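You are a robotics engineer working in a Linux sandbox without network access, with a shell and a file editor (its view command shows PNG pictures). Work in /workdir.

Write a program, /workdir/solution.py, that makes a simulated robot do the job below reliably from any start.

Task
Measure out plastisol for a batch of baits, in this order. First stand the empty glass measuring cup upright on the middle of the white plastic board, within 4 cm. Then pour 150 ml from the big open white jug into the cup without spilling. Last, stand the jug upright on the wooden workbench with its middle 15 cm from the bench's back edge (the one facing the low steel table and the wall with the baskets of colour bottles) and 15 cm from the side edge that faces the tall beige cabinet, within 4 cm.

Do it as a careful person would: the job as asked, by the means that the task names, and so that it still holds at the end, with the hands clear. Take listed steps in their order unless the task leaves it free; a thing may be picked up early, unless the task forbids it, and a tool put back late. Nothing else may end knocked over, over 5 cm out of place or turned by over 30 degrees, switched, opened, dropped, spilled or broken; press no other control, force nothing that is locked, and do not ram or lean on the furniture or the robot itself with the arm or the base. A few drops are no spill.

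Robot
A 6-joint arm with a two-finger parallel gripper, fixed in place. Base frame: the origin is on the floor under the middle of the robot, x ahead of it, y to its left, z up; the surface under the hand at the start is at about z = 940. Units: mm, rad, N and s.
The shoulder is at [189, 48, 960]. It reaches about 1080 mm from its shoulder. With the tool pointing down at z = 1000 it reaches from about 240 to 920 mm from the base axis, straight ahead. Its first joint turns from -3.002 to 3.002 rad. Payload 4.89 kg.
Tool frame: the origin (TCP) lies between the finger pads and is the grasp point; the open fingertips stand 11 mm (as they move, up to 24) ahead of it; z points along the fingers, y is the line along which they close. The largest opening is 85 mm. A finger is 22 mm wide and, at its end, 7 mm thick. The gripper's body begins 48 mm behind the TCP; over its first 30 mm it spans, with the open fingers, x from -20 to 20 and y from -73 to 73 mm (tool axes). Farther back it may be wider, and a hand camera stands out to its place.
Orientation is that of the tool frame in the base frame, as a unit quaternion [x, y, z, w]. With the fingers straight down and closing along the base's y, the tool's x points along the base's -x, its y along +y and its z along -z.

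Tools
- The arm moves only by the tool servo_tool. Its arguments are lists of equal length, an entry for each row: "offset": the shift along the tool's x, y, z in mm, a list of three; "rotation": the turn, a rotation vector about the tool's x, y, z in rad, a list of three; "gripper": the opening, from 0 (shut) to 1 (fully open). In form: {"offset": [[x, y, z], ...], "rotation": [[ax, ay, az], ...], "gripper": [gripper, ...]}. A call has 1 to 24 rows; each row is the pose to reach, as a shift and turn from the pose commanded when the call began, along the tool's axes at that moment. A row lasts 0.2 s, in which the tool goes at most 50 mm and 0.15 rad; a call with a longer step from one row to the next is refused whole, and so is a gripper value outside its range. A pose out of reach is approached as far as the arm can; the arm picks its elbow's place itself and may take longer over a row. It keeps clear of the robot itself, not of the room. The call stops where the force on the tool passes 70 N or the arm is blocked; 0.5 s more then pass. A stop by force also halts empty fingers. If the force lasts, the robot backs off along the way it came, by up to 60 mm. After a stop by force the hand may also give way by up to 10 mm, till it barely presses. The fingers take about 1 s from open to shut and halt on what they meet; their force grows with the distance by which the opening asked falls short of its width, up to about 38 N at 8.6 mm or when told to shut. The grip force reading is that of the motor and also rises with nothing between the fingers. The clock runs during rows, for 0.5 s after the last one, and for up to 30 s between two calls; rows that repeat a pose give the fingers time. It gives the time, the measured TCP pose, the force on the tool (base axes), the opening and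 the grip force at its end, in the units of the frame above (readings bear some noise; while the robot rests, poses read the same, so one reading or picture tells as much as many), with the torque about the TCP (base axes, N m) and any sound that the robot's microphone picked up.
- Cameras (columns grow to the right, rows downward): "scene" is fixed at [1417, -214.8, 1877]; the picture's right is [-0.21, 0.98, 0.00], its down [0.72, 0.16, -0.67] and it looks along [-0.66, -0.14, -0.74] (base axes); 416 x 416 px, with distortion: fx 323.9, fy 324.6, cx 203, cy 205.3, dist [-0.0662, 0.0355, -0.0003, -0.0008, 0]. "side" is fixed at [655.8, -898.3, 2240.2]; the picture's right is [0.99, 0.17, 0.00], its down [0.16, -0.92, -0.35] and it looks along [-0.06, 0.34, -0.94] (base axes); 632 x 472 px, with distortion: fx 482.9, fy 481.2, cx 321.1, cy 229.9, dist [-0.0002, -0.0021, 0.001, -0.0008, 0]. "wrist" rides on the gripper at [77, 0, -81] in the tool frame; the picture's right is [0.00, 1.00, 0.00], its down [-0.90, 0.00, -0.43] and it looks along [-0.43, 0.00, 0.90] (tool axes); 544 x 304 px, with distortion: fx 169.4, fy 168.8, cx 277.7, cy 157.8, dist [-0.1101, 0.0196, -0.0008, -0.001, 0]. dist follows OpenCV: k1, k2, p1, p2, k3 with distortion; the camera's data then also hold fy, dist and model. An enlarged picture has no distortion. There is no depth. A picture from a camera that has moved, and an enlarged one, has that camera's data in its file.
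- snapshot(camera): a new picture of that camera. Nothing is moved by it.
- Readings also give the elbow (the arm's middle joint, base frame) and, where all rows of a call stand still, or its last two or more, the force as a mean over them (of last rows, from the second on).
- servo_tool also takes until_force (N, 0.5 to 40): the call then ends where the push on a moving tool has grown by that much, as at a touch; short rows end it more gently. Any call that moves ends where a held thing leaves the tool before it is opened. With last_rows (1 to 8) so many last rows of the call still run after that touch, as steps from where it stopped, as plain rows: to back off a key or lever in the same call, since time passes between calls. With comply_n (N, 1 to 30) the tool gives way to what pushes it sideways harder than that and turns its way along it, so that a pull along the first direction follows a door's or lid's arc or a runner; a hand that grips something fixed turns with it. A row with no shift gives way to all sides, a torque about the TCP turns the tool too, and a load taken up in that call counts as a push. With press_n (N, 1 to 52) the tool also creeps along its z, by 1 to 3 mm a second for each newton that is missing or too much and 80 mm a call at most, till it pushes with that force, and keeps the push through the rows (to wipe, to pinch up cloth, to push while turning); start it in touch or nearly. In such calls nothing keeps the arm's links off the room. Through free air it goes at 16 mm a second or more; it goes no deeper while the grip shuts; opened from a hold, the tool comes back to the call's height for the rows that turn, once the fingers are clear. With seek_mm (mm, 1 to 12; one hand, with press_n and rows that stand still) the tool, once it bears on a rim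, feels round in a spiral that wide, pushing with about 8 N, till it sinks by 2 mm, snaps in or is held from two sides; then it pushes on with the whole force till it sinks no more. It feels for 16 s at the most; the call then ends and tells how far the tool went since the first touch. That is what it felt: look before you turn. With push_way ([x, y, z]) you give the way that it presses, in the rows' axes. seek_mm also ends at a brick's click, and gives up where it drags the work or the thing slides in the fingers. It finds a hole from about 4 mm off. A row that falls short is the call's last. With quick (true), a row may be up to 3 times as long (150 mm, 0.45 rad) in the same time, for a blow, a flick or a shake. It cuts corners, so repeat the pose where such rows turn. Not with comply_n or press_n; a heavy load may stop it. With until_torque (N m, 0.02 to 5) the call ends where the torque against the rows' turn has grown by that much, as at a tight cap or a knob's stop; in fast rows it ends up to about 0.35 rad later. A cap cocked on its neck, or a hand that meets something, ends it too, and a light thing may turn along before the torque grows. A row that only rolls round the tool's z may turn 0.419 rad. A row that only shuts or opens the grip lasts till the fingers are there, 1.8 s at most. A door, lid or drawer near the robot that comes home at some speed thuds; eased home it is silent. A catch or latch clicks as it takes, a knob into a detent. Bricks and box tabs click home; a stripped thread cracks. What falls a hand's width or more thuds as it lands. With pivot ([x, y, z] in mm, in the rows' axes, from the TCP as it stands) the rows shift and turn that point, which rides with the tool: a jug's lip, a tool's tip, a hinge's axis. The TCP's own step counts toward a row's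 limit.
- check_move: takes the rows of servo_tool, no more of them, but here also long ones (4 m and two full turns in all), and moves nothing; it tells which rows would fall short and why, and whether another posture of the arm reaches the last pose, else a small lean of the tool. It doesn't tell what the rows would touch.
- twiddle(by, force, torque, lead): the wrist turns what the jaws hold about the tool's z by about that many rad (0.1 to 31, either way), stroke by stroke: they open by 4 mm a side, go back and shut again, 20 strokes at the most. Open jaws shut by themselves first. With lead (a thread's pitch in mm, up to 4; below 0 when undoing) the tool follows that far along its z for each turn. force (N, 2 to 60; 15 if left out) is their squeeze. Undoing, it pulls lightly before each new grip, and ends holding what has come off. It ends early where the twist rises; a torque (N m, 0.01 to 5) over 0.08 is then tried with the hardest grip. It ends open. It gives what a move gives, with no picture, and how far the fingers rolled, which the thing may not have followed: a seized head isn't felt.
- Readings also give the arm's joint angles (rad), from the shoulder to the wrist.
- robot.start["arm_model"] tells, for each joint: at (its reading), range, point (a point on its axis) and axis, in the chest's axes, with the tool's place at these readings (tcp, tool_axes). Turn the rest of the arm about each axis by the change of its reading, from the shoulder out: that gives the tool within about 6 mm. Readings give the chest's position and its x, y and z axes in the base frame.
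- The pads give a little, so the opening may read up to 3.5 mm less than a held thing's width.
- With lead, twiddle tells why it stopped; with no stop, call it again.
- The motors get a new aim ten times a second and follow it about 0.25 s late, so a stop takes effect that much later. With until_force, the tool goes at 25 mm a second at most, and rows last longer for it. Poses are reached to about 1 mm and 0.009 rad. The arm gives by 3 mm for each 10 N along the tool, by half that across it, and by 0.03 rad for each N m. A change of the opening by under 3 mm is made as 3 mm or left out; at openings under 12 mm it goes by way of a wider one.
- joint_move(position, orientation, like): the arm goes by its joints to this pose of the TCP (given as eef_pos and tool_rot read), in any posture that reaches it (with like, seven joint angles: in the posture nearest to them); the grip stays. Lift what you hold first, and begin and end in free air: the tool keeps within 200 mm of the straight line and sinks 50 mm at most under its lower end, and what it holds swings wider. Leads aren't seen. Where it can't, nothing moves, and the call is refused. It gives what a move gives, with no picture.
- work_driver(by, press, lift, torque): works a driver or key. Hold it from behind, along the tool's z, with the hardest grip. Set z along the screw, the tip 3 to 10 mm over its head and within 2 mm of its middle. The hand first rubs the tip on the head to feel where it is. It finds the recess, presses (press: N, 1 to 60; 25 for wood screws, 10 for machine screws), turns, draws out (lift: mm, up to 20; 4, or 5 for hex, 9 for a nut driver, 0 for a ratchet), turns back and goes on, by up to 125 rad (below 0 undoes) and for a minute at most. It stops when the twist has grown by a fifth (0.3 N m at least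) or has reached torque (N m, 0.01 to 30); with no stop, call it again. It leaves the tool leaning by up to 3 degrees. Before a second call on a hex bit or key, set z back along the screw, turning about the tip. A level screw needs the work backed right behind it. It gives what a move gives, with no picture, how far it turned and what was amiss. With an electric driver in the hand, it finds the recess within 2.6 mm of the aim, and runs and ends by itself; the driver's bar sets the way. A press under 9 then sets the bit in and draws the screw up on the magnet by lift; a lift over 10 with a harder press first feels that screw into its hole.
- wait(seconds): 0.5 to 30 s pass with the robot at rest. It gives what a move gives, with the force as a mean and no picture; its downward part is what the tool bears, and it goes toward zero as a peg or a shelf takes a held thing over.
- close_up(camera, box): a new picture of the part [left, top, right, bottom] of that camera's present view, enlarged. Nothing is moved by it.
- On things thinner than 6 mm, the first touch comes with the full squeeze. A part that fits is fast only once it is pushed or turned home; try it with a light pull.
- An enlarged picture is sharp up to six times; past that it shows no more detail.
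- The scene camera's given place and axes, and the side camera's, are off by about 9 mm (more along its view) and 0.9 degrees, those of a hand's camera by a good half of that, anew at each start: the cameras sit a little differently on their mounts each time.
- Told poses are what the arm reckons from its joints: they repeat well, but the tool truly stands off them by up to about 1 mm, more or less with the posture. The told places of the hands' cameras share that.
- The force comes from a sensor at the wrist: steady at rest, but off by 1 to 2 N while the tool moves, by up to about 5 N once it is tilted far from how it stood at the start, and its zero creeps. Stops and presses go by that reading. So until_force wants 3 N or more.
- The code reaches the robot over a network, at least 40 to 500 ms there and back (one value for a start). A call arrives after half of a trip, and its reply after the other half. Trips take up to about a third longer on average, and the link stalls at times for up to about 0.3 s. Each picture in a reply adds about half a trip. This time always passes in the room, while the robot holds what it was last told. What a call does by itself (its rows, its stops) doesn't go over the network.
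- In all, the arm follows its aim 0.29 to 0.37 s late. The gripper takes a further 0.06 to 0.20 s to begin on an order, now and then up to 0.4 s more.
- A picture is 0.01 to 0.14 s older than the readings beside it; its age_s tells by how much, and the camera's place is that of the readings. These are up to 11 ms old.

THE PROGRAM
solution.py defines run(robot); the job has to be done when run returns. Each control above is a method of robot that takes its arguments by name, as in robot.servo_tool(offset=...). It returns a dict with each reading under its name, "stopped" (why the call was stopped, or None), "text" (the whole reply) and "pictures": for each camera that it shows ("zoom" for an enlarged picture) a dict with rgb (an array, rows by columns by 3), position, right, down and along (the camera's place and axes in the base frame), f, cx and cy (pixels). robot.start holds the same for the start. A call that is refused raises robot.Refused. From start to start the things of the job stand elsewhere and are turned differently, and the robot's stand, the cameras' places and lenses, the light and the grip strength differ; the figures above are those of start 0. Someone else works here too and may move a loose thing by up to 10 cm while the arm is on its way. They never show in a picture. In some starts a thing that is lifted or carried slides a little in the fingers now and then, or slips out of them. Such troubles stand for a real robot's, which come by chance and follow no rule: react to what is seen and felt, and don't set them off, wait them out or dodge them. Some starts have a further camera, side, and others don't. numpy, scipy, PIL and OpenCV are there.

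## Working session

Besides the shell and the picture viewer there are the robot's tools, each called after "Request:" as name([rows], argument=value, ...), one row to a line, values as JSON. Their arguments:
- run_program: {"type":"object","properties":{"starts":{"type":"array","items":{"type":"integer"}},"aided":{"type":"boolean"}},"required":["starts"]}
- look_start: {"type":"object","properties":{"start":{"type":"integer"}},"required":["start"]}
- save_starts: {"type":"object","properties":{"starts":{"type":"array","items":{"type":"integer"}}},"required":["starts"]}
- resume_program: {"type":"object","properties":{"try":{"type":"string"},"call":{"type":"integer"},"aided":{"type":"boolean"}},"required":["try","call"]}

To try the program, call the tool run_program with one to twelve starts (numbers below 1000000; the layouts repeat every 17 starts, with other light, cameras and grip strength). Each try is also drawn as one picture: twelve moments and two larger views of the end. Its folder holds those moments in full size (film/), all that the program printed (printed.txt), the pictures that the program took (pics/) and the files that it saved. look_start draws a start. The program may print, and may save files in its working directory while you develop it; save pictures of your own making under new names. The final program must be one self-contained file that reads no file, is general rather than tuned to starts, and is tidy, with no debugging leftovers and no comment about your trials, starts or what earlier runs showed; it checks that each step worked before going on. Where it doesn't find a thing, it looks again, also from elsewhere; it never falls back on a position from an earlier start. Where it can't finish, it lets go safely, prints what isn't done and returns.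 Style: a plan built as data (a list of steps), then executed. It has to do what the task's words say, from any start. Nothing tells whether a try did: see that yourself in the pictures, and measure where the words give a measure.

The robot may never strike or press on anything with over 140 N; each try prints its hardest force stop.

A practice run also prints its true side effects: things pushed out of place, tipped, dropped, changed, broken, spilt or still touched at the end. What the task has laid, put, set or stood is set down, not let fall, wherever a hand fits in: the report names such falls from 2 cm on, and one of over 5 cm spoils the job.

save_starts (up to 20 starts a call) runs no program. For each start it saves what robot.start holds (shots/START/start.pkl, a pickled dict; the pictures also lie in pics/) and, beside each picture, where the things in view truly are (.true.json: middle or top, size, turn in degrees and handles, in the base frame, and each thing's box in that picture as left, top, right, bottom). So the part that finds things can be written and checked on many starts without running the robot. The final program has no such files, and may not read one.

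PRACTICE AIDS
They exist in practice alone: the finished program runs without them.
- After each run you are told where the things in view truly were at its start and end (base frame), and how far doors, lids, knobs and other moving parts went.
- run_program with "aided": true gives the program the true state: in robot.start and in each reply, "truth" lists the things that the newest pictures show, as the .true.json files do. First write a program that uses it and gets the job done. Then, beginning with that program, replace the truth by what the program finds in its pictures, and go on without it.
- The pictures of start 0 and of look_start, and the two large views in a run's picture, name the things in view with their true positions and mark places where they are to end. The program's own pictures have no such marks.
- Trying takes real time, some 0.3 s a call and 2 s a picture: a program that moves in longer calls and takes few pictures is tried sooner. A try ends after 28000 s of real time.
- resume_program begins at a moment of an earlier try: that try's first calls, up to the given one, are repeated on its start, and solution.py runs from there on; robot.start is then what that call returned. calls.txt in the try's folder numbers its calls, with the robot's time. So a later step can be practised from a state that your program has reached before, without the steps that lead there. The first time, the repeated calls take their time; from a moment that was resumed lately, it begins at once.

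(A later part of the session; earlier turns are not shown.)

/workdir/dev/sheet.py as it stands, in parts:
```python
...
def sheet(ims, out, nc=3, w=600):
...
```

```bash
cd /workdir; cat src/30_hand.py src/35_things.py src/40_views.py
```

```text
class Hand:
    """The robot's controls, in terms of tool poses in the base frame."""

    def __init__(self, robot):
        self.robot, self.readings = robot, robot.start
        self.gripper = min(1.0, self.opening / FULL_OPENING)

    @property
    def tool(self):
        return pose(self.readings["eef_pos"], Rotation.from_quat(self.readings["tool_rot"]).as_matrix())

    @property
    def joints(self):
        return np.delete(self.readings["joint angles"], 2)

    @property
    def opening(self):
        return self.readings["opening"]

    @property
    def time(self):
        return self.readings["time"]

    def follow(self, poses, touch=None):
        """Runs through the poses. With touch (N) it ends at a touch and tells whether it did."""
        options = {"until_force": touch} if touch else {}
        for first in range(0, len(poses), 24):
            rows = [inverse(self.tool) @ P for P in poses[first:first + 24]]
            self.readings = self.robot.servo_tool(offset=[row[:3, 3].tolist() for row in rows],
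                                                  rotation=[rotvec(row).tolist() for row in rows],
                                                  gripper=[self.gripper] * len(rows), **options)
            stop = self.readings["stopped"]
            if stop and touch and "force" in stop:
                return True
            if stop or "out of reach" in self.readings["text"]:
                raise Trouble(stop or "a pose was out of reach")
        return False

    def move(self, goal, mm=25, rad=0.08, touch=None):
        return self.follow(line(self.tool, goal, mm, rad), touch)

    def grip(self, opening):
        self.gripper = opening / FULL_OPENING
        self.follow([self.tool] * 2)

    def weigh(self, seconds=0.5):
        """The downward force on the resting tool."""
        self.readings = self.robot.wait(seconds=seconds)
        return -self.readings["mean force"][2]

    def travel(self, goal, space):
        """Goes to a tool pose by joint moves, round whatever is in the way."""
        target = joints_for(goal, 1)
        way = space.way(self.joints, target) if space.room(target)[0] > -10 else None
        if way is None:
            raise Trouble("the arm finds no free way")
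        for posture in way:
            legs = 1 + int(np.abs(posture - self.joints).max() / 0.9)
            for q in np.linspace(self.joints, posture, legs + 1)[1:]:
                T = tool_pose(q)
                self.readings = self.robot.joint_move(
                    position=T[:3, 3].tolist(),
                    orientation=Rotation.from_matrix(T[:3, :3]).as_quat().tolist(),
                    like=np.insert(q, 2, 0).tolist())
                if self.readings["stopped"]:
                    raise Trouble(self.readings["stopped"])


# ---------------------------------------------------------------- the things
# A thing's frame lies in the middle of its foot, with z up and its handle towards -x.

CUP_HEIGHT, CUP_RIM, CUP_FLOOR = 116.0, 52.0, 7.0
JUG_HEIGHT, JUG_RADIUS, JUG_NECK = 288.0, 74.5, 19.0
JUG_PROFILE = np.array([(0, 66), (8, 74.5), (175, 74.5), (200, 71), (221, 58), (250, 31),
                        (262, 19), (288, 19)])
BOARD_THICKNESS = 11.0


def ring(radius, height, count):
    return radius * heading(np.linspace(-np.pi, np.pi, count, endpoint=False)) + height * Z


CUP_BALLS = np.array([(0, 0, 58, 60), (3, 0, 100, 62), (-72, 0, 55, 20), (-70, 0, 90, 22)], float)
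JUG_BALLS = np.vstack([np.c_[ring(55, 20, 12), [22] * 12],
                       [(0, 0, z, 78) for z in (78, 115, 150, 178)], (-15, 0, 245, 45)])
JUG_SKIN = np.vstack([ring(np.interp(z, *JUG_PROFILE.T), z, 24) for z in np.linspace(176, 288, 15)])
HAND_SKIN = np.vstack([ring(40, z, 24) for z in range(-100, -230, -10)]
                      + [(-55, y, z) for y in (-17, 17) for z in (-84, -122)])


def load_of(balls, hold):
    """A held thing's balls in the tool frame. A hold is the tool's pose in the thing's frame."""
    return np.c_[apply(inverse(hold), balls[:, :3]), balls[:, 3]]


def back(distance):
    return pose(-distance * Z)


def raised(T, height):
    return pose(height * Z) @ T


def about(point, axis, angle):
    return pose(point) @ turn(axis, angle) @ pose(-np.asarray(point, float))


def rim_hold(side, camera):
    """One finger deep inside the cup and one outside, near the handle."""
    out = heading(side * 133 * DEG)
    down = unit(-Z - 0.09 * out)
    return facing(47 * out + CUP_HEIGHT * Z + 40 * down, down, camera * np.cross(out, Z))


def handle_hold(lean, radius=61.0):
    """Fingers from above along the jug's handle; tilted, the jug's neck bears on the knuckles."""
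    down = -np.sin(lean) * X - np.cos(lean) * Z
    return facing(-radius * X + 209 * Z - 24 * down, down, -X)


RIM_HOLDS = [rim_hold(side, camera) for side in (-1, 1) for camera in (1, -1)]
NECK_HOLDS = [facing(JUG_HEIGHT * Z, -Z, camera * X) for camera in (1, -1)]
HANDLE_HOLD, HANDLE_ENTRY = handle_hold(16 * DEG), handle_hold(10 * DEG, 62.0)
HANGING_HOLD = about([-60, 0, 218], Y, -25 * DEG) @ HANDLE_HOLD


def rocked(jug, angle):
    """The jug tipped forward on the edge of its foot."""
    return jug @ about([66, 0, 8], Y, angle)


def swinging(place, tilts):
    """Tool poses that tilt the jug about a fixed TCP, so that only the wrist's bend goes through 0."""
    away = np.asarray(place) - SHOULDER
    poses = []
    for tilt in tilts:
        axes = (turn(Y, tilt) @ HANDLE_HOLD)[:3, :3]
        aside = (WRIST_OFFSET - HAND_LENGTH * axes[0, 2]) / np.hypot(away[0], away[1])
        base = np.arctan2(away[1], away[0]) - np.arcsin(min(aside, 1))
        poses.append(standing(place, base - np.pi / 2) @ pose(axes=axes))
    return poses


def pouring(cup, azimuth, tilt, roll, hold):
    """The tool pose that has the jug's lip over the cup, as low as the hand and the jug allow."""
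    lip = apply(cup, CUP_HEIGHT * Z) - 11 * heading(azimuth)
    jug = standing(lip, azimuth) @ turn(Y, tilt) @ pose([1 - JUG_NECK, 0, -JUG_HEIGHT]) @ turn(Z, roll)
    x, y, z = apply(inverse(cup), np.vstack([apply(jug, JUG_SKIN), apply(jug @ hold, HAND_SKIN)])).T
    beside = np.minimum(np.hypot(x, y) - 60, np.hypot(x - np.clip(x, -80, 55), y) - 14)
    return raised(jug, np.max(CUP_HEIGHT + 9 - z - np.maximum(beside, 0))) @ hold


# ---------------------------------------------------------------- pictures

class View:
    """A picture and the place of its camera; mend is a rigid move that corrects that place."""

    def __init__(self, picture, mend=np.eye(4), tool=None):
        self.picture, self.tool = picture, tool
        self.rgb = np.asarray(picture["rgb"], np.float32)
        self.height, self.width = self.rgb.shape[:2]
        axes = np.column_stack([picture[name] for name in ("right", "down", "along")])
        self.camera = mend @ pose(picture["position"], axes)
        self.eye = self.camera[:3, 3]
        self.focal = np.array([picture["f"], picture.get("fy") or picture["f"]])
        self.centre = np.array([picture["cx"], picture["cy"]])
        self.lens = np.zeros(5) if picture.get("dist") is None else np.asarray(picture["dist"], float)

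    def project(self, points):
        x, y, z = np.moveaxis(apply(inverse(self.camera), points), -1, 0)
        x, y = np.clip([x, y] / np.maximum(z, 1), -9, 9)
        k1, k2, p1, p2, k3 = self.lens
        r2 = np.minimum(x * x + y * y, 5)
        scale = 1 + r2 * (k1 + r2 * (k2 + r2 * k3))
        bent = np.stack([x * scale + 2 * p1 * x * y + p2 * (r2 + 2 * x * x),
                         y * scale + 2 * p2 * x * y + p1 * (r2 + 2 * y * y)], -1)
        return self.centre + self.focal * bent

    def rays(self, pixels):
        flat = ((np.asarray(pixels, float) - self.centre) / self.focal)[:, None]
        flat = cv2.undistortPointsIter(flat, np.eye(3), self.lens, None, None, (3, 60, 1e-7))[:, 0]
        return unit(np.c_[flat, np.ones(len(flat))] @ self.camera[:3, :3].T)


class Eyes:
    """Takes pictures, with the hand camera's place corrected by what the survey found."""

    def __init__(self, robot, hand):
        self.robot, self.hand = robot, hand
        self.mount = np.eye(4)
        self.first_tool = hand.tool

    def view(self, camera, picture):
        if camera != "wrist":
            return View(picture)
        tool = self.hand.tool
        return View(picture, tool @ self.mount @ inverse(tool), tool)

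    def snapshot(self):
        return self.view("wrist", self.robot.snapshot(camera="wrist")["pictures"]["wrist"])

    def close_up(self, camera, point, radius):
        """An enlarged picture of all that is within radius of the point."""
        moved = self.hand.tool @ inverse(self.first_tool) if camera == "wrist" else np.eye(4)
        whole = View(self.robot.start["pictures"][camera], moved)
        across = facing(point, point - whole.eye, whole.camera[:3, 0])
        pixels = whole.project(apply(across, ring(radius, 0, 12)))
        low, high = np.clip([pixels.min(0), pixels.max(0)], 0, [whole.width, whole.height]).astype(int)
        if (high - low).min() < 10:
            raise Trouble(f"the {camera} camera does not see that place")
        reply = self.robot.close_up(camera=camera, box=[*low.tolist(), *high.tolist()])
        return self.view(camera, reply["pictures"]["zoom"])
```

```bash
cd /workdir; cat src/70_job.py; cat dev/stub.py dev/d1.py
```

```text
# ---------------------------------------------------------------- what is known, and looking

TARGET_ML = 150.0
JUG_PLACE = np.array([150.0, -150.0, 0.0])
SURVEY_POSES = [facing([280, -430, 1370], -Z, -X), facing([400, -380, 1370], -Z, Y),
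                facing([540, -330, 1370], [0.45, 0, -1], X)]


class Job:
    """The robot and what it has found. The bench's frame lies at its back corner by the cabinet."""

    def __init__(self, robot):
        self.hand = Hand(robot)
        self.eyes = Eyes(robot, self.hand)
        self.watcher = View(robot.start["pictures"]["scene"]).eye
        self.bench = self.board = self.cup = self.jug = None
        self.held = self.hold = self.jug_weight = None
        self.poured = 0.0

    def space(self, low=False, without=None, load=(), opening=None):
        """The room to move in. Unless low, it leaves out a hand's width over the whole bench."""
        opening = self.hand.opening if opening is None else opening
        if self.bench is None:
            return Space([([150, -1500, 0], [2000, -150, 1240])], [], opening)
        x, y, top = self.bench[:3, 3]
        boxes = [([x, y - 1200, 0], [x + 1800, y, top + (BOARD_THICKNESS if low else 85)]),
                 ([x - 2000, y - 800, 0], [x - 470, y, 2500])]
        shapes = {"cup": [(0, 62, CUP_HEIGHT), (-70, 20, CUP_HEIGHT - 8)],
                  "jug": [(0, 76, 200), (0, 58, 232), (-40, 25, 268), (0, 22, JUG_HEIGHT)]}
        posts = []
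        for name, parts in shapes.items():
            thing = getattr(self, name)
            for along, radius, height in parts if thing is not None and name != without else []:
                x, y, z = apply(thing, [along, 0, height])
                posts.append((x, y, radius, z))
        return Space(boxes, posts, opening, load)

    def carrying(self, name, hold):
        balls = CUP_BALLS if name == "cup" else JUG_BALLS
        return self.space(True, name, load_of(balls, hold), 20)

    def bearing_of_watcher(self):
        away = self.watcher - self.board[:3, 3]
        return np.arctan2(away[1], away[0])


def look_down(job, point, height, aside=0.0):
    """Brings the hand camera over the point, with the point clear of the fingers in its picture."""
    inward = unit((SHOULDER - point) * [1, 1, 0])
    poses, costs = [], []
    for nearer in (0, 60, 120, 200):
        eye = point + height * Z + nearer * inward + aside * np.cross(Z, inward)
        for yaw in np.arange(0, 360, 20) * DEG:
            for dip in (24 * DEG, 14 * DEG, 4 * DEG):
                camera = facing(eye, point - eye, heading(yaw)) @ turn(Y, -dip)
                poses.append(camera @ inverse(CAMERA_ON_TOOL))
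                costs.append(nearer / 25 + 3 * abs(dip - 18 * DEG))
    space = job.space()
    q = joints_for(np.array(poses), 1)
    costs = np.where(space.room(q) > 20, costs + np.abs(q - job.hand.joints).max(1), np.inf)
    job.hand.travel(poses[np.argmin(costs)], space)


# ---------------------------------------------------------------- moving the cup and the jug

def plan_move(job, name, holds, places, lift, approach, opening):
    """The first hold and place that the arm can serve, and the way between."""
    thing = getattr(job, name)
    bare = job.space(True, name, opening=opening)
    for place in places:
        for hold in holds:
            if not all(bare.allows([end @ hold, end @ hold @ back(approach)], 1) for end in (thing, place)):
                continue
            height = max(thing[2, 3] + lift, place[2, 3] + lift - BOARD_THICKNESS)
            start, goal = (raised(end @ hold, height - end[2, 3]) for end in (thing, place))
            way = job.carrying(name, hold).route(start, goal, 1)
            if way:
                return hold, place, [start] + way
    raise Trouble(f"the arm finds no way to carry the {name}")


def take(job, name, hold, widths):
    """Shuts the fingers on the thing and checks that they hold the part that was meant."""
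    job.hand.grip(0)
    if not widths[0] < job.hand.opening < widths[1]:
        raise Trouble(f"the fingers missed the {name}")
    job.held, job.hold = name, hold


def lift(job, goal, unloaded):
    """Lifts the held thing and returns its weight."""
    job.hand.move(goal, mm=8)
    weight = job.hand.weigh() - unloaded
    if weight < 1.5 or job.hand.opening < 2:
        raise Trouble(f"the {job.held} did not come up with the hand")
    return weight


def release(job, opening):
    job.hand.grip(opening)
    job.held = job.hold = None


def shift(job, name, holds, places, rise, approach, opening, widths):
    """Picks a standing thing up from above and stands it at one of the places."""
    hand = job.hand
    hold, place, way = plan_move(job, name, holds, places, rise, approach, opening)
    hand.grip(opening)
    hand.travel(getattr(job, name) @ hold @ back(approach), job.space())
    confirm(job, name)
    unloaded = hand.weigh()
    if hand.move(getattr(job, name) @ hold, mm=5, touch=12):
        raise Trouble(f"the fingers met the {name} on their way in")
    take(job, name, hold, widths)
    lift(job, way[0], unloaded)
    hand.follow(way[1:])
    hand.move(raised(place @ hold, -8), mm=4, touch=7)
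    release(job, opening)
    setattr(job, name, place)
    hand.move(hand.tool @ back(approach - max(0, hand.tool[2, 3] - (place @ hold)[2, 3])), mm=12)


def place_cup(job):
    """Stands the cup on the board, turned so that its scales don't hide the level from the camera."""
    find_board(job)
    find_cup(job)
    turns = np.array([0, 180, 20, -20, 160, 200, 45, -45, 135, 225, 90, -90]) * DEG
    places = [standing(job.board[:3, 3], job.bearing_of_watcher() + angle) for angle in turns]
    shift(job, "cup", RIM_HOLDS, places, rise=45, approach=85, opening=38, widths=(2.5, 11))


def shift_jug(job, yaws):
    """Moves the standing jug by its neck to its place on the bench."""
    places = [standing(apply(job.bench, JUG_PLACE), yaw) for yaw in yaws]
    shift(job, "jug", NECK_HOLDS, places, rise=22, approach=60, opening=62, widths=(28, 46))


SWING_TILTS = np.arange(0, 91, 3) * DEG
SWING_FLIPS = np.where(SWING_TILTS < 74 * DEG, 1, -1)
ROCK = 40 * DEG


def pouring_line(job):
    """The direction and roll to pour with that leave the fixed camera the freest view of the cup."""
    space = job.space(True, "cup")
    options = [(azimuth * DEG, (18 if azimuth < 165 else -18) * DEG) for azimuth in range(105, 230, 5)]
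    options.sort(key=lambda option: abs(np.cos(option[0] - job.bearing_of_watcher())))
    for azimuth, roll in options:
        poses = [pouring(job.cup, azimuth, tilt * DEG, roll, HANDLE_HOLD) for tilt in range(92, 126, 3)]
        if Space(space.boxes, [], 20).allows(poses, -1, 12):
            return azimuth, roll
    raise Trouble("the cup is out of reach for pouring")


def ways_to_cup(job, hold, origin):
    """Yields the swing that tilts the jug level and the way from there to over the cup, short first."""
    space = job.carrying("jug", hold)
    over = pouring(job.cup, pouring_line(job)[0], SWING_TILTS[-1], 0, HANDLE_HOLD)
    lowest = np.min(apply(over @ inverse(hold), JUG_BALLS[:, :3])[:, 2] - JUG_BALLS[:, 3])
    over = raised(over, job.cup[2, 3] + CUP_HEIGHT + 42 - lowest)
    places = [apply(job.bench, [x, y, z]) for x in range(100, 400, 20) for y in range(-240, -90, 20)
              for z in (298, 315, 335, 360, 400)]
    places.sort(key=lambda place: 0.6 * np.linalg.norm(place - origin) + place[2]
                + np.linalg.norm(place - over[:3, 3]))
    tried = 0
    for place in places:
        swing = swinging(place, SWING_TILTS)
        if tried < 12 and space.allows(swing, SWING_FLIPS, 18):
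            tried += 1
            way = space.route(swing[-1], over, -1, rise=40, margin=25, detours=30)
            if way:
                yield swing, way


def lifted(jug):
    return jug @ pose([50, 0, 66]) @ HANDLE_HOLD


def plan_fetch(job, jug):
    """The ways for the jug, hanging, swinging and level, from where it stands to over the cup."""
    entry = [jug @ HANDLE_ENTRY @ back(110), jug @ HANDLE_ENTRY, jug @ HANDLE_HOLD, lifted(jug)]
    if job.space(True, "jug", opening=32).allows(entry, 1):
        for swing, way in ways_to_cup(job, HANDLE_HOLD, lifted(jug)[:3, 3]):
            hanging = job.carrying("jug", HANGING_HOLD).route(lifted(jug), swing[0], 1, detours=30)
            if hanging:
                return hanging + swing[1:11], swing[11:], way
    return None


def fetch_jug(job):
    """Takes the jug by its handle and brings it, lying level, over the cup."""
    hand = job.hand
    find_jug(job)
    if not plan_fetch(job, job.jug):
        shift_jug(job, np.array([200, 230, 170, 260, 140]) * DEG)
        find_jug(job)
    ways = plan_fetch(job, job.jug)
    if not ways:
        raise Trouble("the arm finds no way to take the jug to the cup")
    hand.grip(32)
    hand.travel(job.jug @ HANDLE_ENTRY @ back(110), job.space())
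    confirm(job, "jug")
    unloaded = hand.weigh()
    if hand.move(job.jug @ HANDLE_ENTRY, mm=5, touch=12):
        raise Trouble("the fingers met the jug on their way in")
    hand.move(job.jug @ HANDLE_HOLD, mm=2, rad=0.03)
    take(job, "jug", HANDLE_HOLD, (13, 21))
    job.jug_weight = lift(job, lifted(job.jug), unloaded)
    for way in ways:
        hand.follow(way)
        check_hold(job)


def plan_return(job):
    """The ways from over the cup to the jug's place, and the jug's pose there."""
    spot = apply(job.bench, JUG_PLACE)
    space, bare = job.carrying("jug", job.hold), job.space(True, "jug", opening=32)
    last = min(np.searchsorted(SWING_TILTS, ROCK + gap(job.hold, HANDLE_HOLD)[1]), 21)
    for swing, way in ways_to_cup(job, job.hold, spot + JUG_HEIGHT * Z):
        places = [standing(spot, yaw * DEG) for yaw in range(0, 360, 15)]
        places.sort(key=lambda place: np.dot(gap(swing[last], rocked(place, ROCK) @ job.hold), [1, 50]))
        for place in places:
            rocking = [rocked(place, angle) @ job.hold for angle in np.linspace(ROCK, 0, 9)]
            if bare.allows(rocking + [rocking[-1] @ back(110)], 1, 15):
                landing = space.route(swing[last], raised(rocking[0], 28), 1, detours=0)
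                if landing:
                    return [way[::-1] + swing[-1:], swing[last:-1][::-1], landing], place
    raise Trouble("the arm finds no way to take the jug back")


def return_jug(job):
    """Sets the jug down on the edge of its foot and rocks it upright."""
    hand = job.hand
    check_hold(job)
    ways, place = plan_return(job)
    hand.move(ways[0][0], mm=15, rad=0.06)
    for way in ways:
        hand.follow(way)
    check_hold(job)
    hold = job.hold
    hand.move(raised(rocked(place, ROCK) @ hold, -10), mm=4, touch=4)
    early = hand.tool[2, 3] - (rocked(place, ROCK) @ hold)[2, 3]
    hand.follow([raised(rocked(place, share * ROCK) @ hold, share * early)
                 for share in np.linspace(1, 0, 19)[1:]])
    release(job, 32)
    job.jug = place
    clear = hand.tool @ inverse(HANDLE_HOLD) @ HANDLE_ENTRY
    hand.follow(line(hand.tool, clear, 3, 0.04) + line(clear, clear @ back(110), 12, 1))


import pickle
JUG, CUP = 'plastisol jug', 'measuring cup'
def true_jug(t):
    T = t[JUG]; y = T['yaw'] * DEG; return standing(np.r_[T['centre'][:2], T['foot_top_z'][0]] + 2 * heading(y), y)
def true_cup(t):
    T = t[CUP]; y = T['yaw'] * DEG; return standing(np.r_[T['centre'][:2], T['foot_top_z'][0]] + 12 * heading(y), y)
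class Rec:
    """Records everything that passes."""
    def __init__(s, robot):
        s.robot = robot; s.start = robot.start; s.Refused = robot.Refused; s.truth = {}; s.pics = []; s.log = []; s.tag = ''; s.note(robot.start, 'start', {})
    def note(s, r, name, kw):
        for x in r.get('truth') or []:
            if x['name'] in (JUG, CUP, 'white board', 'workbench top', 'plastic board'): s.truth[x['name']] = x
        if 'eef_pos' in r: s.T = pose(r['eef_pos'], Rotation.from_quat(r['tool_rot']).as_matrix()); s.r = r
        s.log.append(dict(name=name, tag=s.tag, T=s.T, truth=dict(s.truth), **{k: r.get(k) for k in ('time', 'mean force', 'contact_force', 'wrist_torque', 'opening', 'gripper_force', 'stopped', 'joint angles')}))
        if name in ('snapshot', 'close_up'):
            s.pics.append(dict(list(r['pictures'].values())[0], tag=s.tag, cam=kw['camera'], kind=name, T=s.T, truth=dict(s.truth), time=s.r['time'], opening=s.r['opening']))
        return r
    def __getattr__(s, name): return lambda **kw: s.note(getattr(s.robot, name)(**kw), name, kw)
    def save(s): pickle.dump(s.pics, open('mypics.pkl', 'wb')); pickle.dump(s.log, open('log.pkl', 'wb'))
def read_marks(job):
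    R = job.hand.robot; R.tag = 'end'; job.eyes.close_up('scene', apply(job.cup, 55 * Z), 100)
    R.tag = 'marks'; job.hand.grip(85); sp = job.space(True); c = apply(job.cup, 36 * Z); best = []
    for az in range(0, 360, 10):
        eye = c + 175 * heading(az * DEG) + 32 * Z
        T = facing(eye, c - eye, -Z) @ inverse(CAMERA_ON_TOOL); q = joints_for(T, 1)
        if sp.room(q)[0] > 12 and q[4] > 0.35: best.append((abs(wrap(az * DEG - yaw_of(job.cup) + np.pi / 2)), az, T))
    if best: job.hand.travel(min(best)[2], sp); job.eyes.close_up('wrist', c + 15 * Z, 75)
def survey(job):
    hand = job.hand; R = hand.robot; R.tag = 'survey'
    if hand.tool[2, 3] < 1320: hand.move(raised(hand.tool, 1330 - hand.tool[2, 3]))
    for T in SURVEY_POSES: hand.travel(T, job.space()); job.eyes.snapshot()
    b = R.truth['workbench top']['top']; job.bench = pose([b[0] - 490, b[1] + 380, 940])
    job.board = pose(R.truth['white board']['top']); job.cup = true_cup(R.truth); job.jug = true_jug(R.truth)
def find_board(job):
    R = job.hand.robot; job.board = pose(R.truth['white board']['top'])
def find_cup(job):
    R = job.hand.robot; R.tag = 'cup'; p = apply(job.cup, CUP_HEIGHT * Z)
    look_down(job, p, 260); job.eyes.snapshot(); job.eyes.close_up('wrist', p, 110); job.cup = true_cup(R.truth)
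def find_jug(job):
    R = job.hand.robot; R.tag = 'jug'; p = apply(job.jug, 220 * Z)
    look_down(job, p, 250); job.eyes.snapshot(); job.eyes.close_up('wrist', p, 95); job.jug = true_jug(R.truth)
def confirm(job, name):
    R = job.hand.robot; R.tag = 'near ' + name; job.eyes.snapshot()
    new = true_cup(R.truth) if name == 'cup' else true_jug(R.truth); d = gap(new, getattr(job, name))[0]; setattr(job, name, new)
    if d > 5: raise Trouble(f'{name} moved {d:.0f}')
def check_hold(job):
    R = job.hand.robot; R.tag = 'hold'; job.eyes.snapshot(); t = R.truth[JUG]
    c, h = apply(inverse(job.hand.tool), [t['centre'], t['handles'][0]])
    lam = np.arctan2(h[0] - c[0], c[2] - h[2]) - np.arctan2(56, 82)
    A = handle_hold(lam)[:3, :3]; hold = pose([-2, 0, 144] - A @ (c * [1, 0, 1]), A)
    print('hold', round(job.hand.time), round(lam / DEG), h.round(), end='; ')
    if job.hand.opening < 8: raise Trouble('lost')
    if lam > 17.5 * DEG: job.hold = hold
def pour(job):
    hand = job.hand; R = hand.robot; az, roll = pouring_line(job); th = 99.5 + (6.3 - job.jug_weight) * 3.0
    print('\nW %.1f az %.0f cam %.0f cupyaw %.0f grip %.0f' % (job.jug_weight, az / DEG, job.bearing_of_watcher() / DEG, yaw_of(job.cup) / DEG, hand.readings['gripper_force']))
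    hand.move(pouring(job.cup, az, (th - 2) * DEG, roll, job.hold), mm=12, rad=0.05); check_hold(job)
    R.tag = 'empty'; job.eyes.close_up('scene', apply(job.cup, 55 * Z), 100)
    for k in range(12):
        hand.move(pouring(job.cup, az, (th + 0.7 * k) * DEG, roll, job.hold)); R.tag = 'pour'
        w = [hand.weigh() for _ in range(2)]; job.eyes.close_up('scene', apply(job.cup, 55 * Z), 100)
        print('%.1f:%.2f' % (tilt_of(hand.tool @ inverse(job.hold)) / DEG, w[0] - w[1]), end=' ')
    hand.move(pouring(job.cup, az, (th - 1) * DEG, roll, job.hold)); R.tag = 'back'; job.eyes.close_up('scene', apply(job.cup, 55 * Z), 100); print()
def run(robot):
    R = Rec(robot); job = Job(R)
    def retry(f):
        for k in range(3):
            try: return f(job)
            except Trouble as e:
                print('RETRY', round(job.hand.time), e)
                if job.held: raise
                job.hand.grip(38); job.hand.move(job.hand.tool @ back(80), mm=12); job.cup = true_cup(R.truth); job.jug = true_jug(R.truth)
    try:
        survey(job); retry(place_cup); find_cup(job); print('cup', round(job.hand.time), (job.cup - job.board)[:3, 3].round())
        retry(fetch_jug); pour(job); return_jug(job); find_jug(job); print('jug', round(job.hand.time), (job.jug[:3, 3] - apply(job.bench, JUG_PLACE)).round())
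        read_marks(job)
    except Exception as e:
        import traceback; print(traceback.format_exc()[-600:])
    finally: R.save()
```

```bash
cd /workdir; ls runs | tail -12; ls runs/038_start23; cat dev/sheet.py; for s in 20 21 22 23 24 25 26 28 30 32; do echo == $s; cat runs/038_start$s/printed.txt | cut -c1-420 | head -8; done
```

```text
036_start1
037_start1
038_start20
038_start21
038_start22
038_start23
038_start24
038_start25
038_start26
038_start28
038_start30
038_start32
calls.txt
film
film.png
log.pkl
mypics.pkl
pics
printed.txt
solution.py
import pickle, cv2, numpy as np, sys, glob
def sheet(ims, out, nc=3, w=600):
    rows = []
    ims = [cv2.resize(np.ascontiguousarray(i), (w, int(i.shape[0] * w / i.shape[1])), interpolation=cv2.INTER_CUBIC if w > i.shape[1] else cv2.INTER_AREA) for i in ims]
    for i in range(0, len(ims), nc):
        r = ims[i:i + nc]; h = max(x.shape[0] for x in r)
        row = np.zeros((h, w * nc, 3), np.uint8)
        for k, x in enumerate(r): row[:x.shape[0], k * w:(k + 1) * w] = x
        rows.append(row)
    cv2.imwrite(out, np.vstack(rows)[:, :, ::-1])
if __name__ == '__main__':
    nc, w = int(sys.argv[1]), int(sys.argv[2]); ims = []
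    for d in sys.argv[3:]:
        if d.endswith('.png'): ims.append(cv2.imread(d)[:, :, ::-1])
        else: ims += [p['rgb'] for p in pickle.load(open(glob.glob(f'/workdir/runs/{d}*/mypics.pkl')[0], 'rb'))]
    sheet(ims, '/workdir/v/a.png', nc, w)
== 20
cup 48 [ 6. -0.  1.]
hold 83 15 [ 2. -0.  7.]; hold 88 16 [2. 0. 7.]; hold 92 16 [ 2. -0.  7.]; 
W 5.1 az 130 cam -139 cupyaw -131 grip 44
hold 94 17 [2. 1. 7.]; 103.1:0.00 103.9:0.03 104.7:-0.03 105.3:0.00 105.7:0.03 106.3:-0.01 107.5:-0.03 107.7:0.02 108.8:0.00 109.9:0.31 109.9:0.17 110.7:0.08 
hold 134 17 [1. 0. 7.]; hold 148 20 [-1.  0.  8.]; jug 161 [3. 0. 0.]
== 21
cup 49 [ 3. -2.  1.]
RETRY 76 stopped in row 24: the held thing left the tool; the commanded pose is now the measured one
):
  File "solution.py", line 827, in run
    retry(fetch_jug); pour(job); return_jug(job); find_jug(job); print('jug', round(job.hand.time), (job.jug[:3, 3] - apply(job.bench, JUG_PLACE)).round())
    ~~~~~^^^^^^^^^^^
  File "solution.py", line 820, in retry
    try: return f(job)
== 22
cup 52 [ 4. -1.  1.]
hold 81 14 [ 1. -1.  7.]; hold 86 17 [ 2. -1.  7.]; hold 90 20 [-2. -0.  9.]; 
W 5.4 az 130 cam -139 cupyaw -131 grip 39
hold 93 20 [-2. -1.  8.]; 102.3:-0.02 103.5:-0.02 103.4:-0.01 104.7:0.06 104.9:0.00 105.7:0.00 106.7:0.00 107.5:-0.01 107.5:-0.01 108.7:0.18 109.8:0.13 109.8:0.03 
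hold 139 20 [-2. -1.  9.]; hold 155 23 [-5. -1. 10.]; jug 169 [ 1. -1.  0.]
== 23
RETRY 23 cup moved 60
cup 60 [5. 3. 1.]
hold 96 17 [1. 0. 7.]; hold 102 17 [1. 1. 7.]; hold 106 21 [-3.  0.  8.]; 
W 5.3 az 165 cam -105 cupyaw -97 grip 23
hold 109 25 [-8.  1.  8.]; 102.5:-0.01 103.2:-0.02 104.1:0.01 104.7:0.00 105.4:-0.02 105.9:0.00 107.0:0.03 107.0:0.00 108.4:0.26 108.7:0.11 109.7:0.12 110.1:0.10 
hold 159 26 [-12.   0.   8.]; Traceback (most recent call last):
  File "solution.py", line 827, in run
    retry(fetch_jug); pour(job); return_jug(job); find_jug(job); print('jug', round(job.hand.time), (job.jug[:3, 3] - apply(job.bench, JUG_PLACE)).round())
== 24
cup 46 [-4.  3.  1.]
hold 81 14 [2. 0. 8.]; hold 86 16 [3. 0. 8.]; hold 90 16 [2. 1. 8.]; 
W 5.3 az 105 cam 3 cupyaw 9 grip 40
hold 92 16 [2. 0. 9.]; 102.7:0.02 102.7:-0.05 103.8:0.01 104.4:0.01 105.5:-0.02 106.1:0.00 106.1:0.01 107.5:0.00 108.1:-0.01 108.6:0.34 109.3:0.18 110.1:0.12 
hold 137 16 [ 3. -0.  9.]; hold 152 16 [2. 0. 9.]; jug 166 [ 1. -0.  0.]
== 25
cup 51 [5. 3. 1.]
hold 88 15 [0. 0. 7.]; hold 94 20 [-3. -0.  9.]; hold 98 20 [-3.  0.  9.]; 
W 6.2 az 135 cam -135 cupyaw -129 grip 44
hold 101 20 [-3.  0.  8.]; 99.9:0.01 100.7:0.00 101.1:0.01 102.4:-0.03 102.3:0.02 103.6:0.04 104.0:-0.01 104.9:0.00 105.4:-0.02 106.2:0.01 106.7:0.02 107.6:0.03 
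hold 148 23 [-6.  0.  9.]; Traceback (most recent call last):
  File "solution.py", line 827, in run
    retry(fetch_jug); pour(job); return_jug(job); find_jug(job); print('jug', round(job.hand.time), (job.jug[:3, 3] - apply(job.bench, JUG_PLACE)).round())
                                 ~~~~~~~~~~^^^^^
== 26
cup 49 [2. 4. 1.]
hold 74 36 [-18.  -6.  74.]; RETRY 74 lost
Traceback (most recent call last):
  File "solution.py", line 827, in run
    retry(fetch_jug); pour(job); return_jug(job); find_jug(job); print('jug', round(job.hand.time), (job.jug[:3, 3] - apply(job.bench, JUG_PLACE)).round())
    ~~~~~^^^^^^^^^^^
  File "solution.py", line 820, in retry
    try: return f(job)
== 28
RETRY 29 the fingers met the cup on their way in
cup 68 [4. 4. 1.]
hold 101 15 [2. 0. 7.]; hold 106 16 [ 1. -0.  7.]; hold 111 17 [1. 0. 8.]; 
W 4.8 az 150 cam -118 cupyaw -111 grip 33
hold 114 17 [1. 0. 7.]; 103.8:-0.01 105.1:-0.01 105.2:-0.07 106.3:0.03 106.8:-0.02 107.6:-0.03 108.5:0.27 108.9:0.11 109.6:0.12 110.4:0.05 111.1:0.02 111.9:-0.01 
hold 169 16 [ 2. -1.  7.]; hold 184 16 [ 1. -0.  7.]; jug 199 [2. 0. 0.]
== 30
cup 50 [5. 0. 1.]
hold 75 17 [ 2. -0.  7.]; hold 80 17 [1. 0. 8.]; hold 84 18 [-0.  0.  8.]; 
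W 6.1 az 115 cam -156 cupyaw -150 grip 22
hold 87 18 [ 1. -0.  9.]; 99.9:0.01 100.9:-0.01 101.4:-0.01 101.9:0.01 102.9:0.00 103.2:-0.01 104.3:0.00 105.1:0.02 105.4:-0.01 106.4:0.03 107.0:0.13 107.6:0.09 
hold 126 17 [ 1. -0.  7.]; hold 138 18 [-1. -0.  9.]; jug 152 [0. 0. 0.]
== 32
cup 46 [3. 3. 1.]
hold 88 21 [-3. -0. 14.]; hold 93 21 [-2.  0. 14.]; hold 96 24 [-8.  1. 14.]; 
W 6.2 az 170 cam -102 cupyaw -93 grip 24
hold 99 25 [-7.  0. 15.]; 100.0:-0.01 100.2:0.00 101.0:0.02 101.7:0.01 102.5:0.04 103.4:0.03 103.7:-0.01 104.5:0.01 105.5:0.05 106.3:0.27 106.3:0.14 107.4:0.18 
hold 140 25 [-7.  1. 15.]; hold 154 25 [-8. -0. 15.]; jug 167 [-1.  0.  0.]
```

View /workdir/start0/pics/000_scene.png

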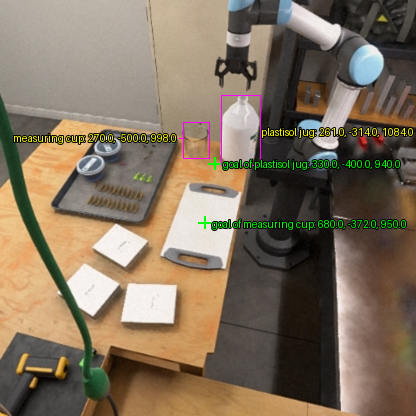

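View /workdir/runs/038_start25/film.png

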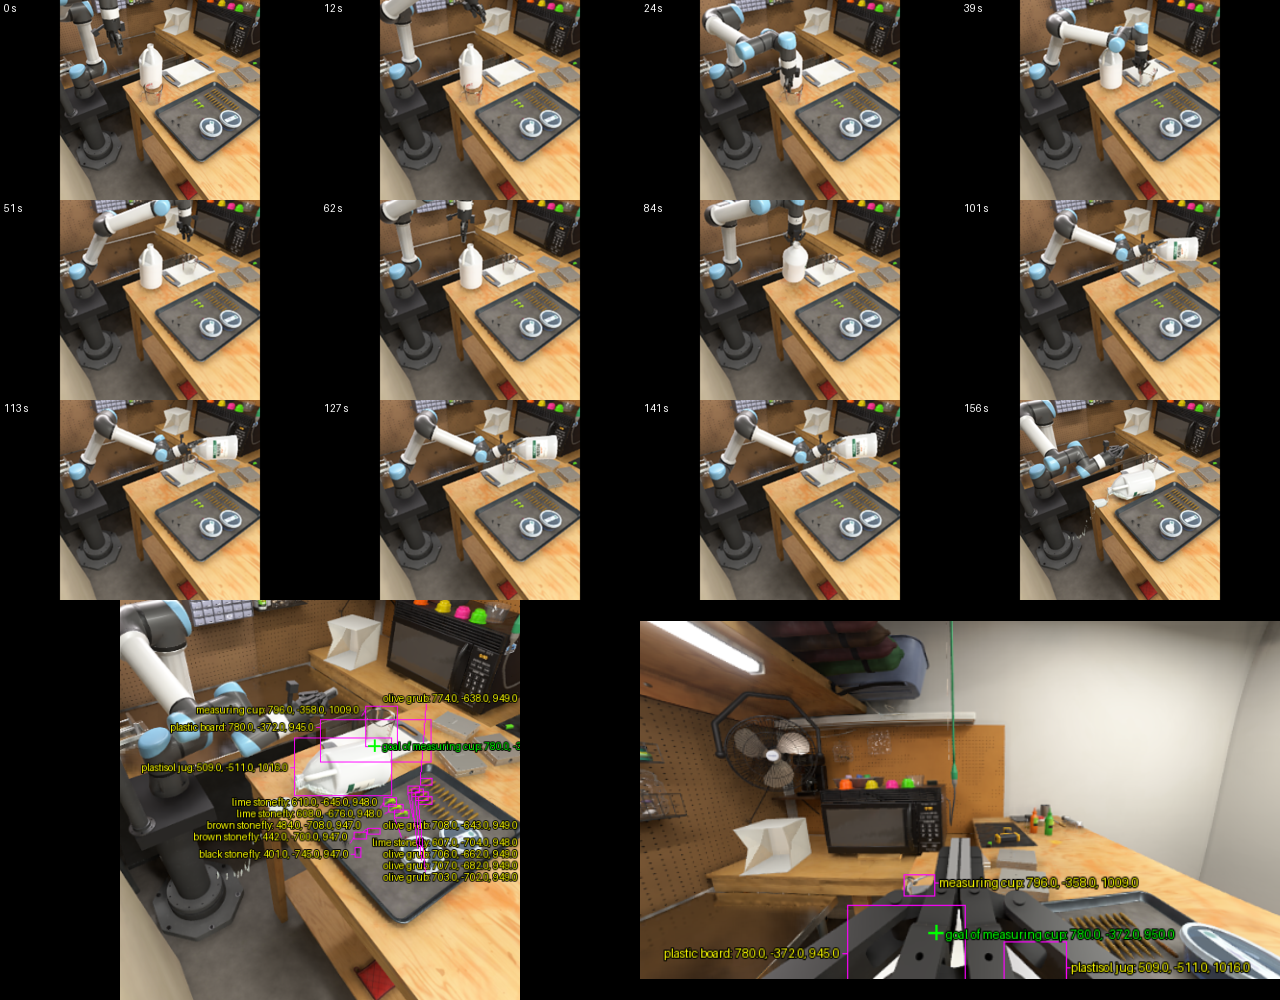

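```bash
cd /workdir; cat > dev/pick.py <<'E'
import pickle, sys, glob
sys.path.insert(0,'/workdir/dev')
from sheet import sheet
nc,w=int(sys.argv[1]),int(sys.argv[2]); tags=sys.argv[3].split(','); kind=sys.argv[4]; ims=[]
for d in sys.argv[5:]:
    for f in sorted(glob.glob(f'/workdir/runs/{d}/mypics.pkl')):
        ims+=[p['rgb'] for p in pickle.load(open(f,'rb')) if p['tag'] in tags and kind in ('any',p['kind'])]
print(len(ims)); sheet(ims,'/workdir/v/a.png',nc,w)
E
python dev/pick.py 3 544 'jug,near jug,hold' any 038_start23
```

```text
8
```

View /workdir/v/a.png

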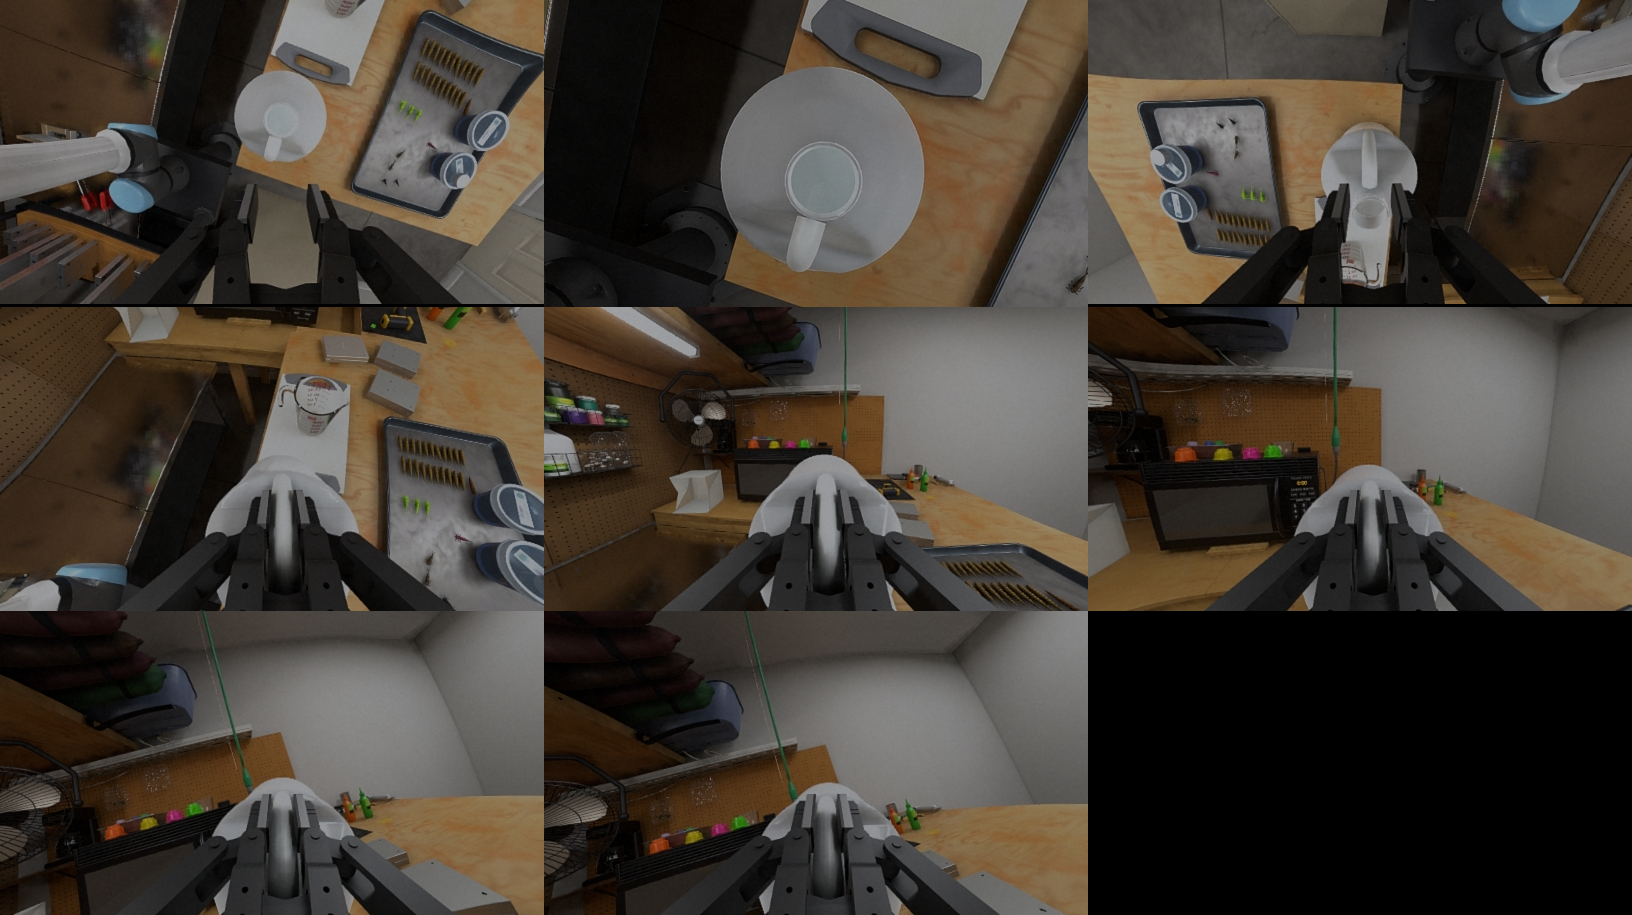

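```bash
cd /workdir; cat dev/g1.py dev/g2.py dev/prof.py | cut -c1-220; ls runs | tr '\n' ' '; for r in 031 032 033 034; do for d in runs/${r}_*; do echo == $d; cut -c1-260 $d/printed.txt | head -14; done; done
```

```text
from lib import *; from sheet import sheet
P=pickle.load(open('../runs/025_start11/mypics.pkl','rb')); ims=[]
for p,k in zip(P,(0,1)):
    T=p['T']; ex,ez=T[:3,k],T[:3,2]
    im=ortho(p,T[:3,3]-110*ex-180*ez,ex/4,ez/4,880,860); im=(255*(im/255.)**.6).astype(np.uint8)
    for x in range(-100,101,20): cv2.line(im,((x+110)*4,0),((x+110)*4,860),(255,0,0),1); cv2.putText(im,str(x),((x+110)*4,14),0,.5,(255,255,0))
    for z in range(-160,30,20): cv2.line(im,(0,(z+180)*4),(880,(z+180)*4),(255,0,0),1); cv2.putText(im,str(z),(0,(z+180)*4),0,.5,(255,255,0))
    ims.append(im)
sheet(ims,'../v/a.png',2,880)
from lib import *; from sheet import sheet
P=pickle.load(open('../runs/029_start11/mypics.pkl','rb')); ims=[]; C=np.array([722.9,-367.7,951])
for p in P[:2]:
    v=unit((C-p['position'])*[1,1,0]); ex=np.cross(v,Z)
    im=ortho(p,C-75*ex+130*Z,ex/5,-Z/5,750,750)
    for x in range(-60,61,20): cv2.line(im,((x+75)*5,730),((x+75)*5,750),(255,255,0),1); cv2.putText(im,str(x),((x+75)*5,730),0,.5,(255,0,255))
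    for z in range(0,121,10): cv2.line(im,(0,(130-z)*5),(90,(130-z)*5),(255,255,0),1); cv2.putText(im,str(z),(0,(130-z)*5),0,.5,(255,255,0))
    ims.append(im)
ims.append(ortho(P[2],C+[-100,100,116],[.4,0,0],[0,-.4,0],500,500))
sheet(ims,'../v/a.png',3,660)
from lib import *; from sheet import sheet
PP=pickle.load(open('../runs/017_start9/mypics.pkl','rb'))
yaw=np.radians(165); f=np.array([np.cos(yaw),np.sin(yaw),0])
M=np.array([370,-281,1228.])+2*f
ims=[]
for P,s,st,w in ((PP[0],.25,10,760),(PP[1],.5,20,400)):
    im=ortho(P,M-100*f+[0,0,22],f*s,-Z*s,w,640).copy(); g=im.copy()
    for x in range(-100,100,st):
        u=int((x+100)/s); cv2.line(g,(u,0),(u,640),(0,160,0),1); cv2.putText(im,str(x),(u,12),0,0.4,(255,255,0))
    for z in range(0,310,st):
        v=int((310-z)/s); cv2.line(g,(0,v),(w,v),(0,160,0),1); cv2.putText(im,str(z),(0,v),0,0.4,(255,255,0))
    ims.append(cv2.addWeighted(im,.65,g,.35,0))
ims.append(cv2.resize(np.vstack([p['rgb'] for p in PP[2:]]),(380,640)))
cv2.imwrite('../v/b.png',np.hstack(ims)[:,:,::-1])
002_start6 003_start15 003_start8 004_start15 005_start11 005_start12 005_start9 006_start8 007_start10 007_start8 008_start6 009_start6 010_start6 011_start6 012_start10 012_start6 013_start6 014_start10 015_start11 015_start5 016_start10 017_start9 018_start11 018_start5 019_start3 020_start3 021_start11 021_start5 022_start11 022_start5 023_start11 023_start5 024_start11 024_start5 025_start11 026_start11 026_start5 027_start11 028_start11 029_start11 030_start0 030_start1 030_start11 030_start2 030_start4 030_start5 031_start5 032_start5 033_start12 034_start12 035_start1 035_start12 035_start2 036_start1 037_start1 038_start20 038_start21 038_start22 038_start23 038_start24 038_start25 038_start26 038_start28 038_start30 038_start32 == runs/031_start5
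0 0 60.5 (6, -166, -155) 16.5 0.0 [ 1.892 -0.307  1.466]
0 6 62.5 (5, -148, -185) 16.5 0.0 [ 1.799 -0.305  1.384]
0 12 64.5 (6, -129, -217) 16.5 0.0 [ 1.693 -0.314  1.304]
0 18 66.6 (5, -110, -250) 16.5 0.2 [ 1.641 -0.323  1.25 ]
0 24 68.6 (5, -93, -280) 16.5 0.1 [ 1.534 -0.33   1.173]
0 30 70.7 (5, -74, -310) 16.5 0.1 [ 1.487 -0.335  1.134]
0 36 72.7 (5, -57, -340) 16.5 0.0 [ 1.417 -0.344  1.082]
0 42 74.8 (5, -39, -372) 16.5 0.0 [ 1.391 -0.354  1.07 ]
0 48 76.8 (5, -21, -399) 16.5 0.1 [ 1.349 -0.351  1.047]
0 54 78.8 (5, -5, -428) 16.5 0.1 [ 1.319 -0.358  1.042]
0 60 80.9 (5, 11, -454) 16.5 0.2 [ 1.274 -0.363  1.021]
0 66 82.8 (5, 23, -476) 16.5 0.1 [ 1.264 -0.361  1.038]
1 0 86.1 (5, -8, -423) 16.5 0.1 [ 1.344 -0.358  1.061]
1 12 89.3 (5, -42, -365) 16.5 0.1 [ 1.41  -0.346  1.086]
== runs/032_start5
0 0 60.6 (19, -2, 11) 16.8 22.8 [ 1.901 -0.305  1.471]
0 6 62.6 (18, -2, 10) 16.8 22.7 [ 1.794 -0.312  1.382]
0 12 64.7 (19, -2, 10) 16.8 22.6 [ 1.691 -0.314  1.304]
0 24 68.7 (19, -2, 11) 16.8 22.4 [ 1.566 -0.325  1.189]
0 36 72.8 (19, -1, 10) 16.8 22.7 [ 1.412 -0.344  1.077]
0 42 74.8 (19, -2, 11) 16.8 22.7 [ 1.388 -0.347  1.068]
0 48 76.9 (19, -2, 10) 16.8 22.4 [ 1.367 -0.353  1.063]
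0 60 81.0 (19, -1, 10) 16.8 22.2 [ 1.286 -0.361  1.037]
0 66 83.0 (19, -2, 10) 16.8 23.1 [ 1.257 -0.367  1.026]
1 0 86.3 (19, -1, 10) 16.8 23.1 [ 1.316 -0.361  1.033]
1 12 89.7 (19, -2, 11) 16.8 23.2 [ 1.422 -0.353  1.091]
1 24 92.9 (19, -2, 10) 16.8 23.2 [ 1.497 -0.339  1.134]
1 36 96.2 (19, -1, 10) 16.8 23.0 [ 1.623 -0.325  1.237]
1 48 99.5 (19, -2, 10) 16.8 22.7 [ 1.82  -0.305  1.408]
== runs/033_start12
STOP stopped in row 3: the force on the tool changed by as much as was aske
at 0.49 [-0.01, -0.11, 0.0] 30.4 0.0 [[-72, 0, 84], [4, 0, 20]] 0
up -5.66 [0.07, -0.08, -0.03] 16.8 22.8 [[-44, 0, 108], [4, 0, 20]] 22
97 -5.09 [-0.09, 0.38, 0.14] 16.8 22.8 [[-88, 0, 79], [-5, 1, 25]] 90
check 1.1 ['stopped', 'text', 'every row is in reach', 'truth', 'pictures']
servo 3.0 
wait 3.2 
zoom 1.2 ['stopped', 'text', '6.59 times; it has an f, cx and cy of its own', 'truth', 'pictures']
98 0.02; 99 -0.02; 100 0.03; 101 -0.01; 102 0.0; 103 -0.01; 104 -0.04; 105 -0.01; 106 -0.01; 107 0.05; 108 0.05; 109 -0.03; 110 -0.02; 111 -0.01; 112 0.14; 113 0.21; 114 0.21; (23, -4, 25)
== runs/034_start12
STOP stopped in row 7: the held thing left the tool; the commanded pose is 
at 0.13 [-0.04, -0.11, 0.0] 30.0 0.1 [[-74, 0, 70], [2, 0, 6]] 0
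up -5.99 [-0.04, -0.07, 0.01] 16.8 22.8 [[-43, -1, 105], [5, 0, 19]] 21
97 -5.36 [-0.1, 0.29, 0.2] 16.8 22.5 [[-73, 0, 85], [4, 0, 22]] 97
check 1.2 ['stopped', 'text', 'every row is in reach', 'truth', 'pictures']
servo 3.0 
wait 3.2 
zoom 1.2 ['stopped', 'text', '6.59 times; it has an f, cx and cy of its own', 'truth', 'pictures']
98 0.0; 99 -0.01; 100 0.01; 101 0.02; 102 0.05; 103 4.47; 104 -0.08; STOP stopped in row 1: the arm was blocked (forearm on something outside); 
105 0.08; 106 0.27; STOP stopped in row 1: the arm was blocked (forearm on something outside); 
107 0.14; STOP stopped in row 1: the arm was blocked (forearm on something outside); 
108 0.18; STOP stopped in row 1: the arm was blocked (forearm on something outside); 
109 0.1; STOP stopped in row 2: the arm was blocked (forearm on something outside); 
110 0.11; STOP stopped in row 2: the arm was blocked (forearm on something outside); 
```

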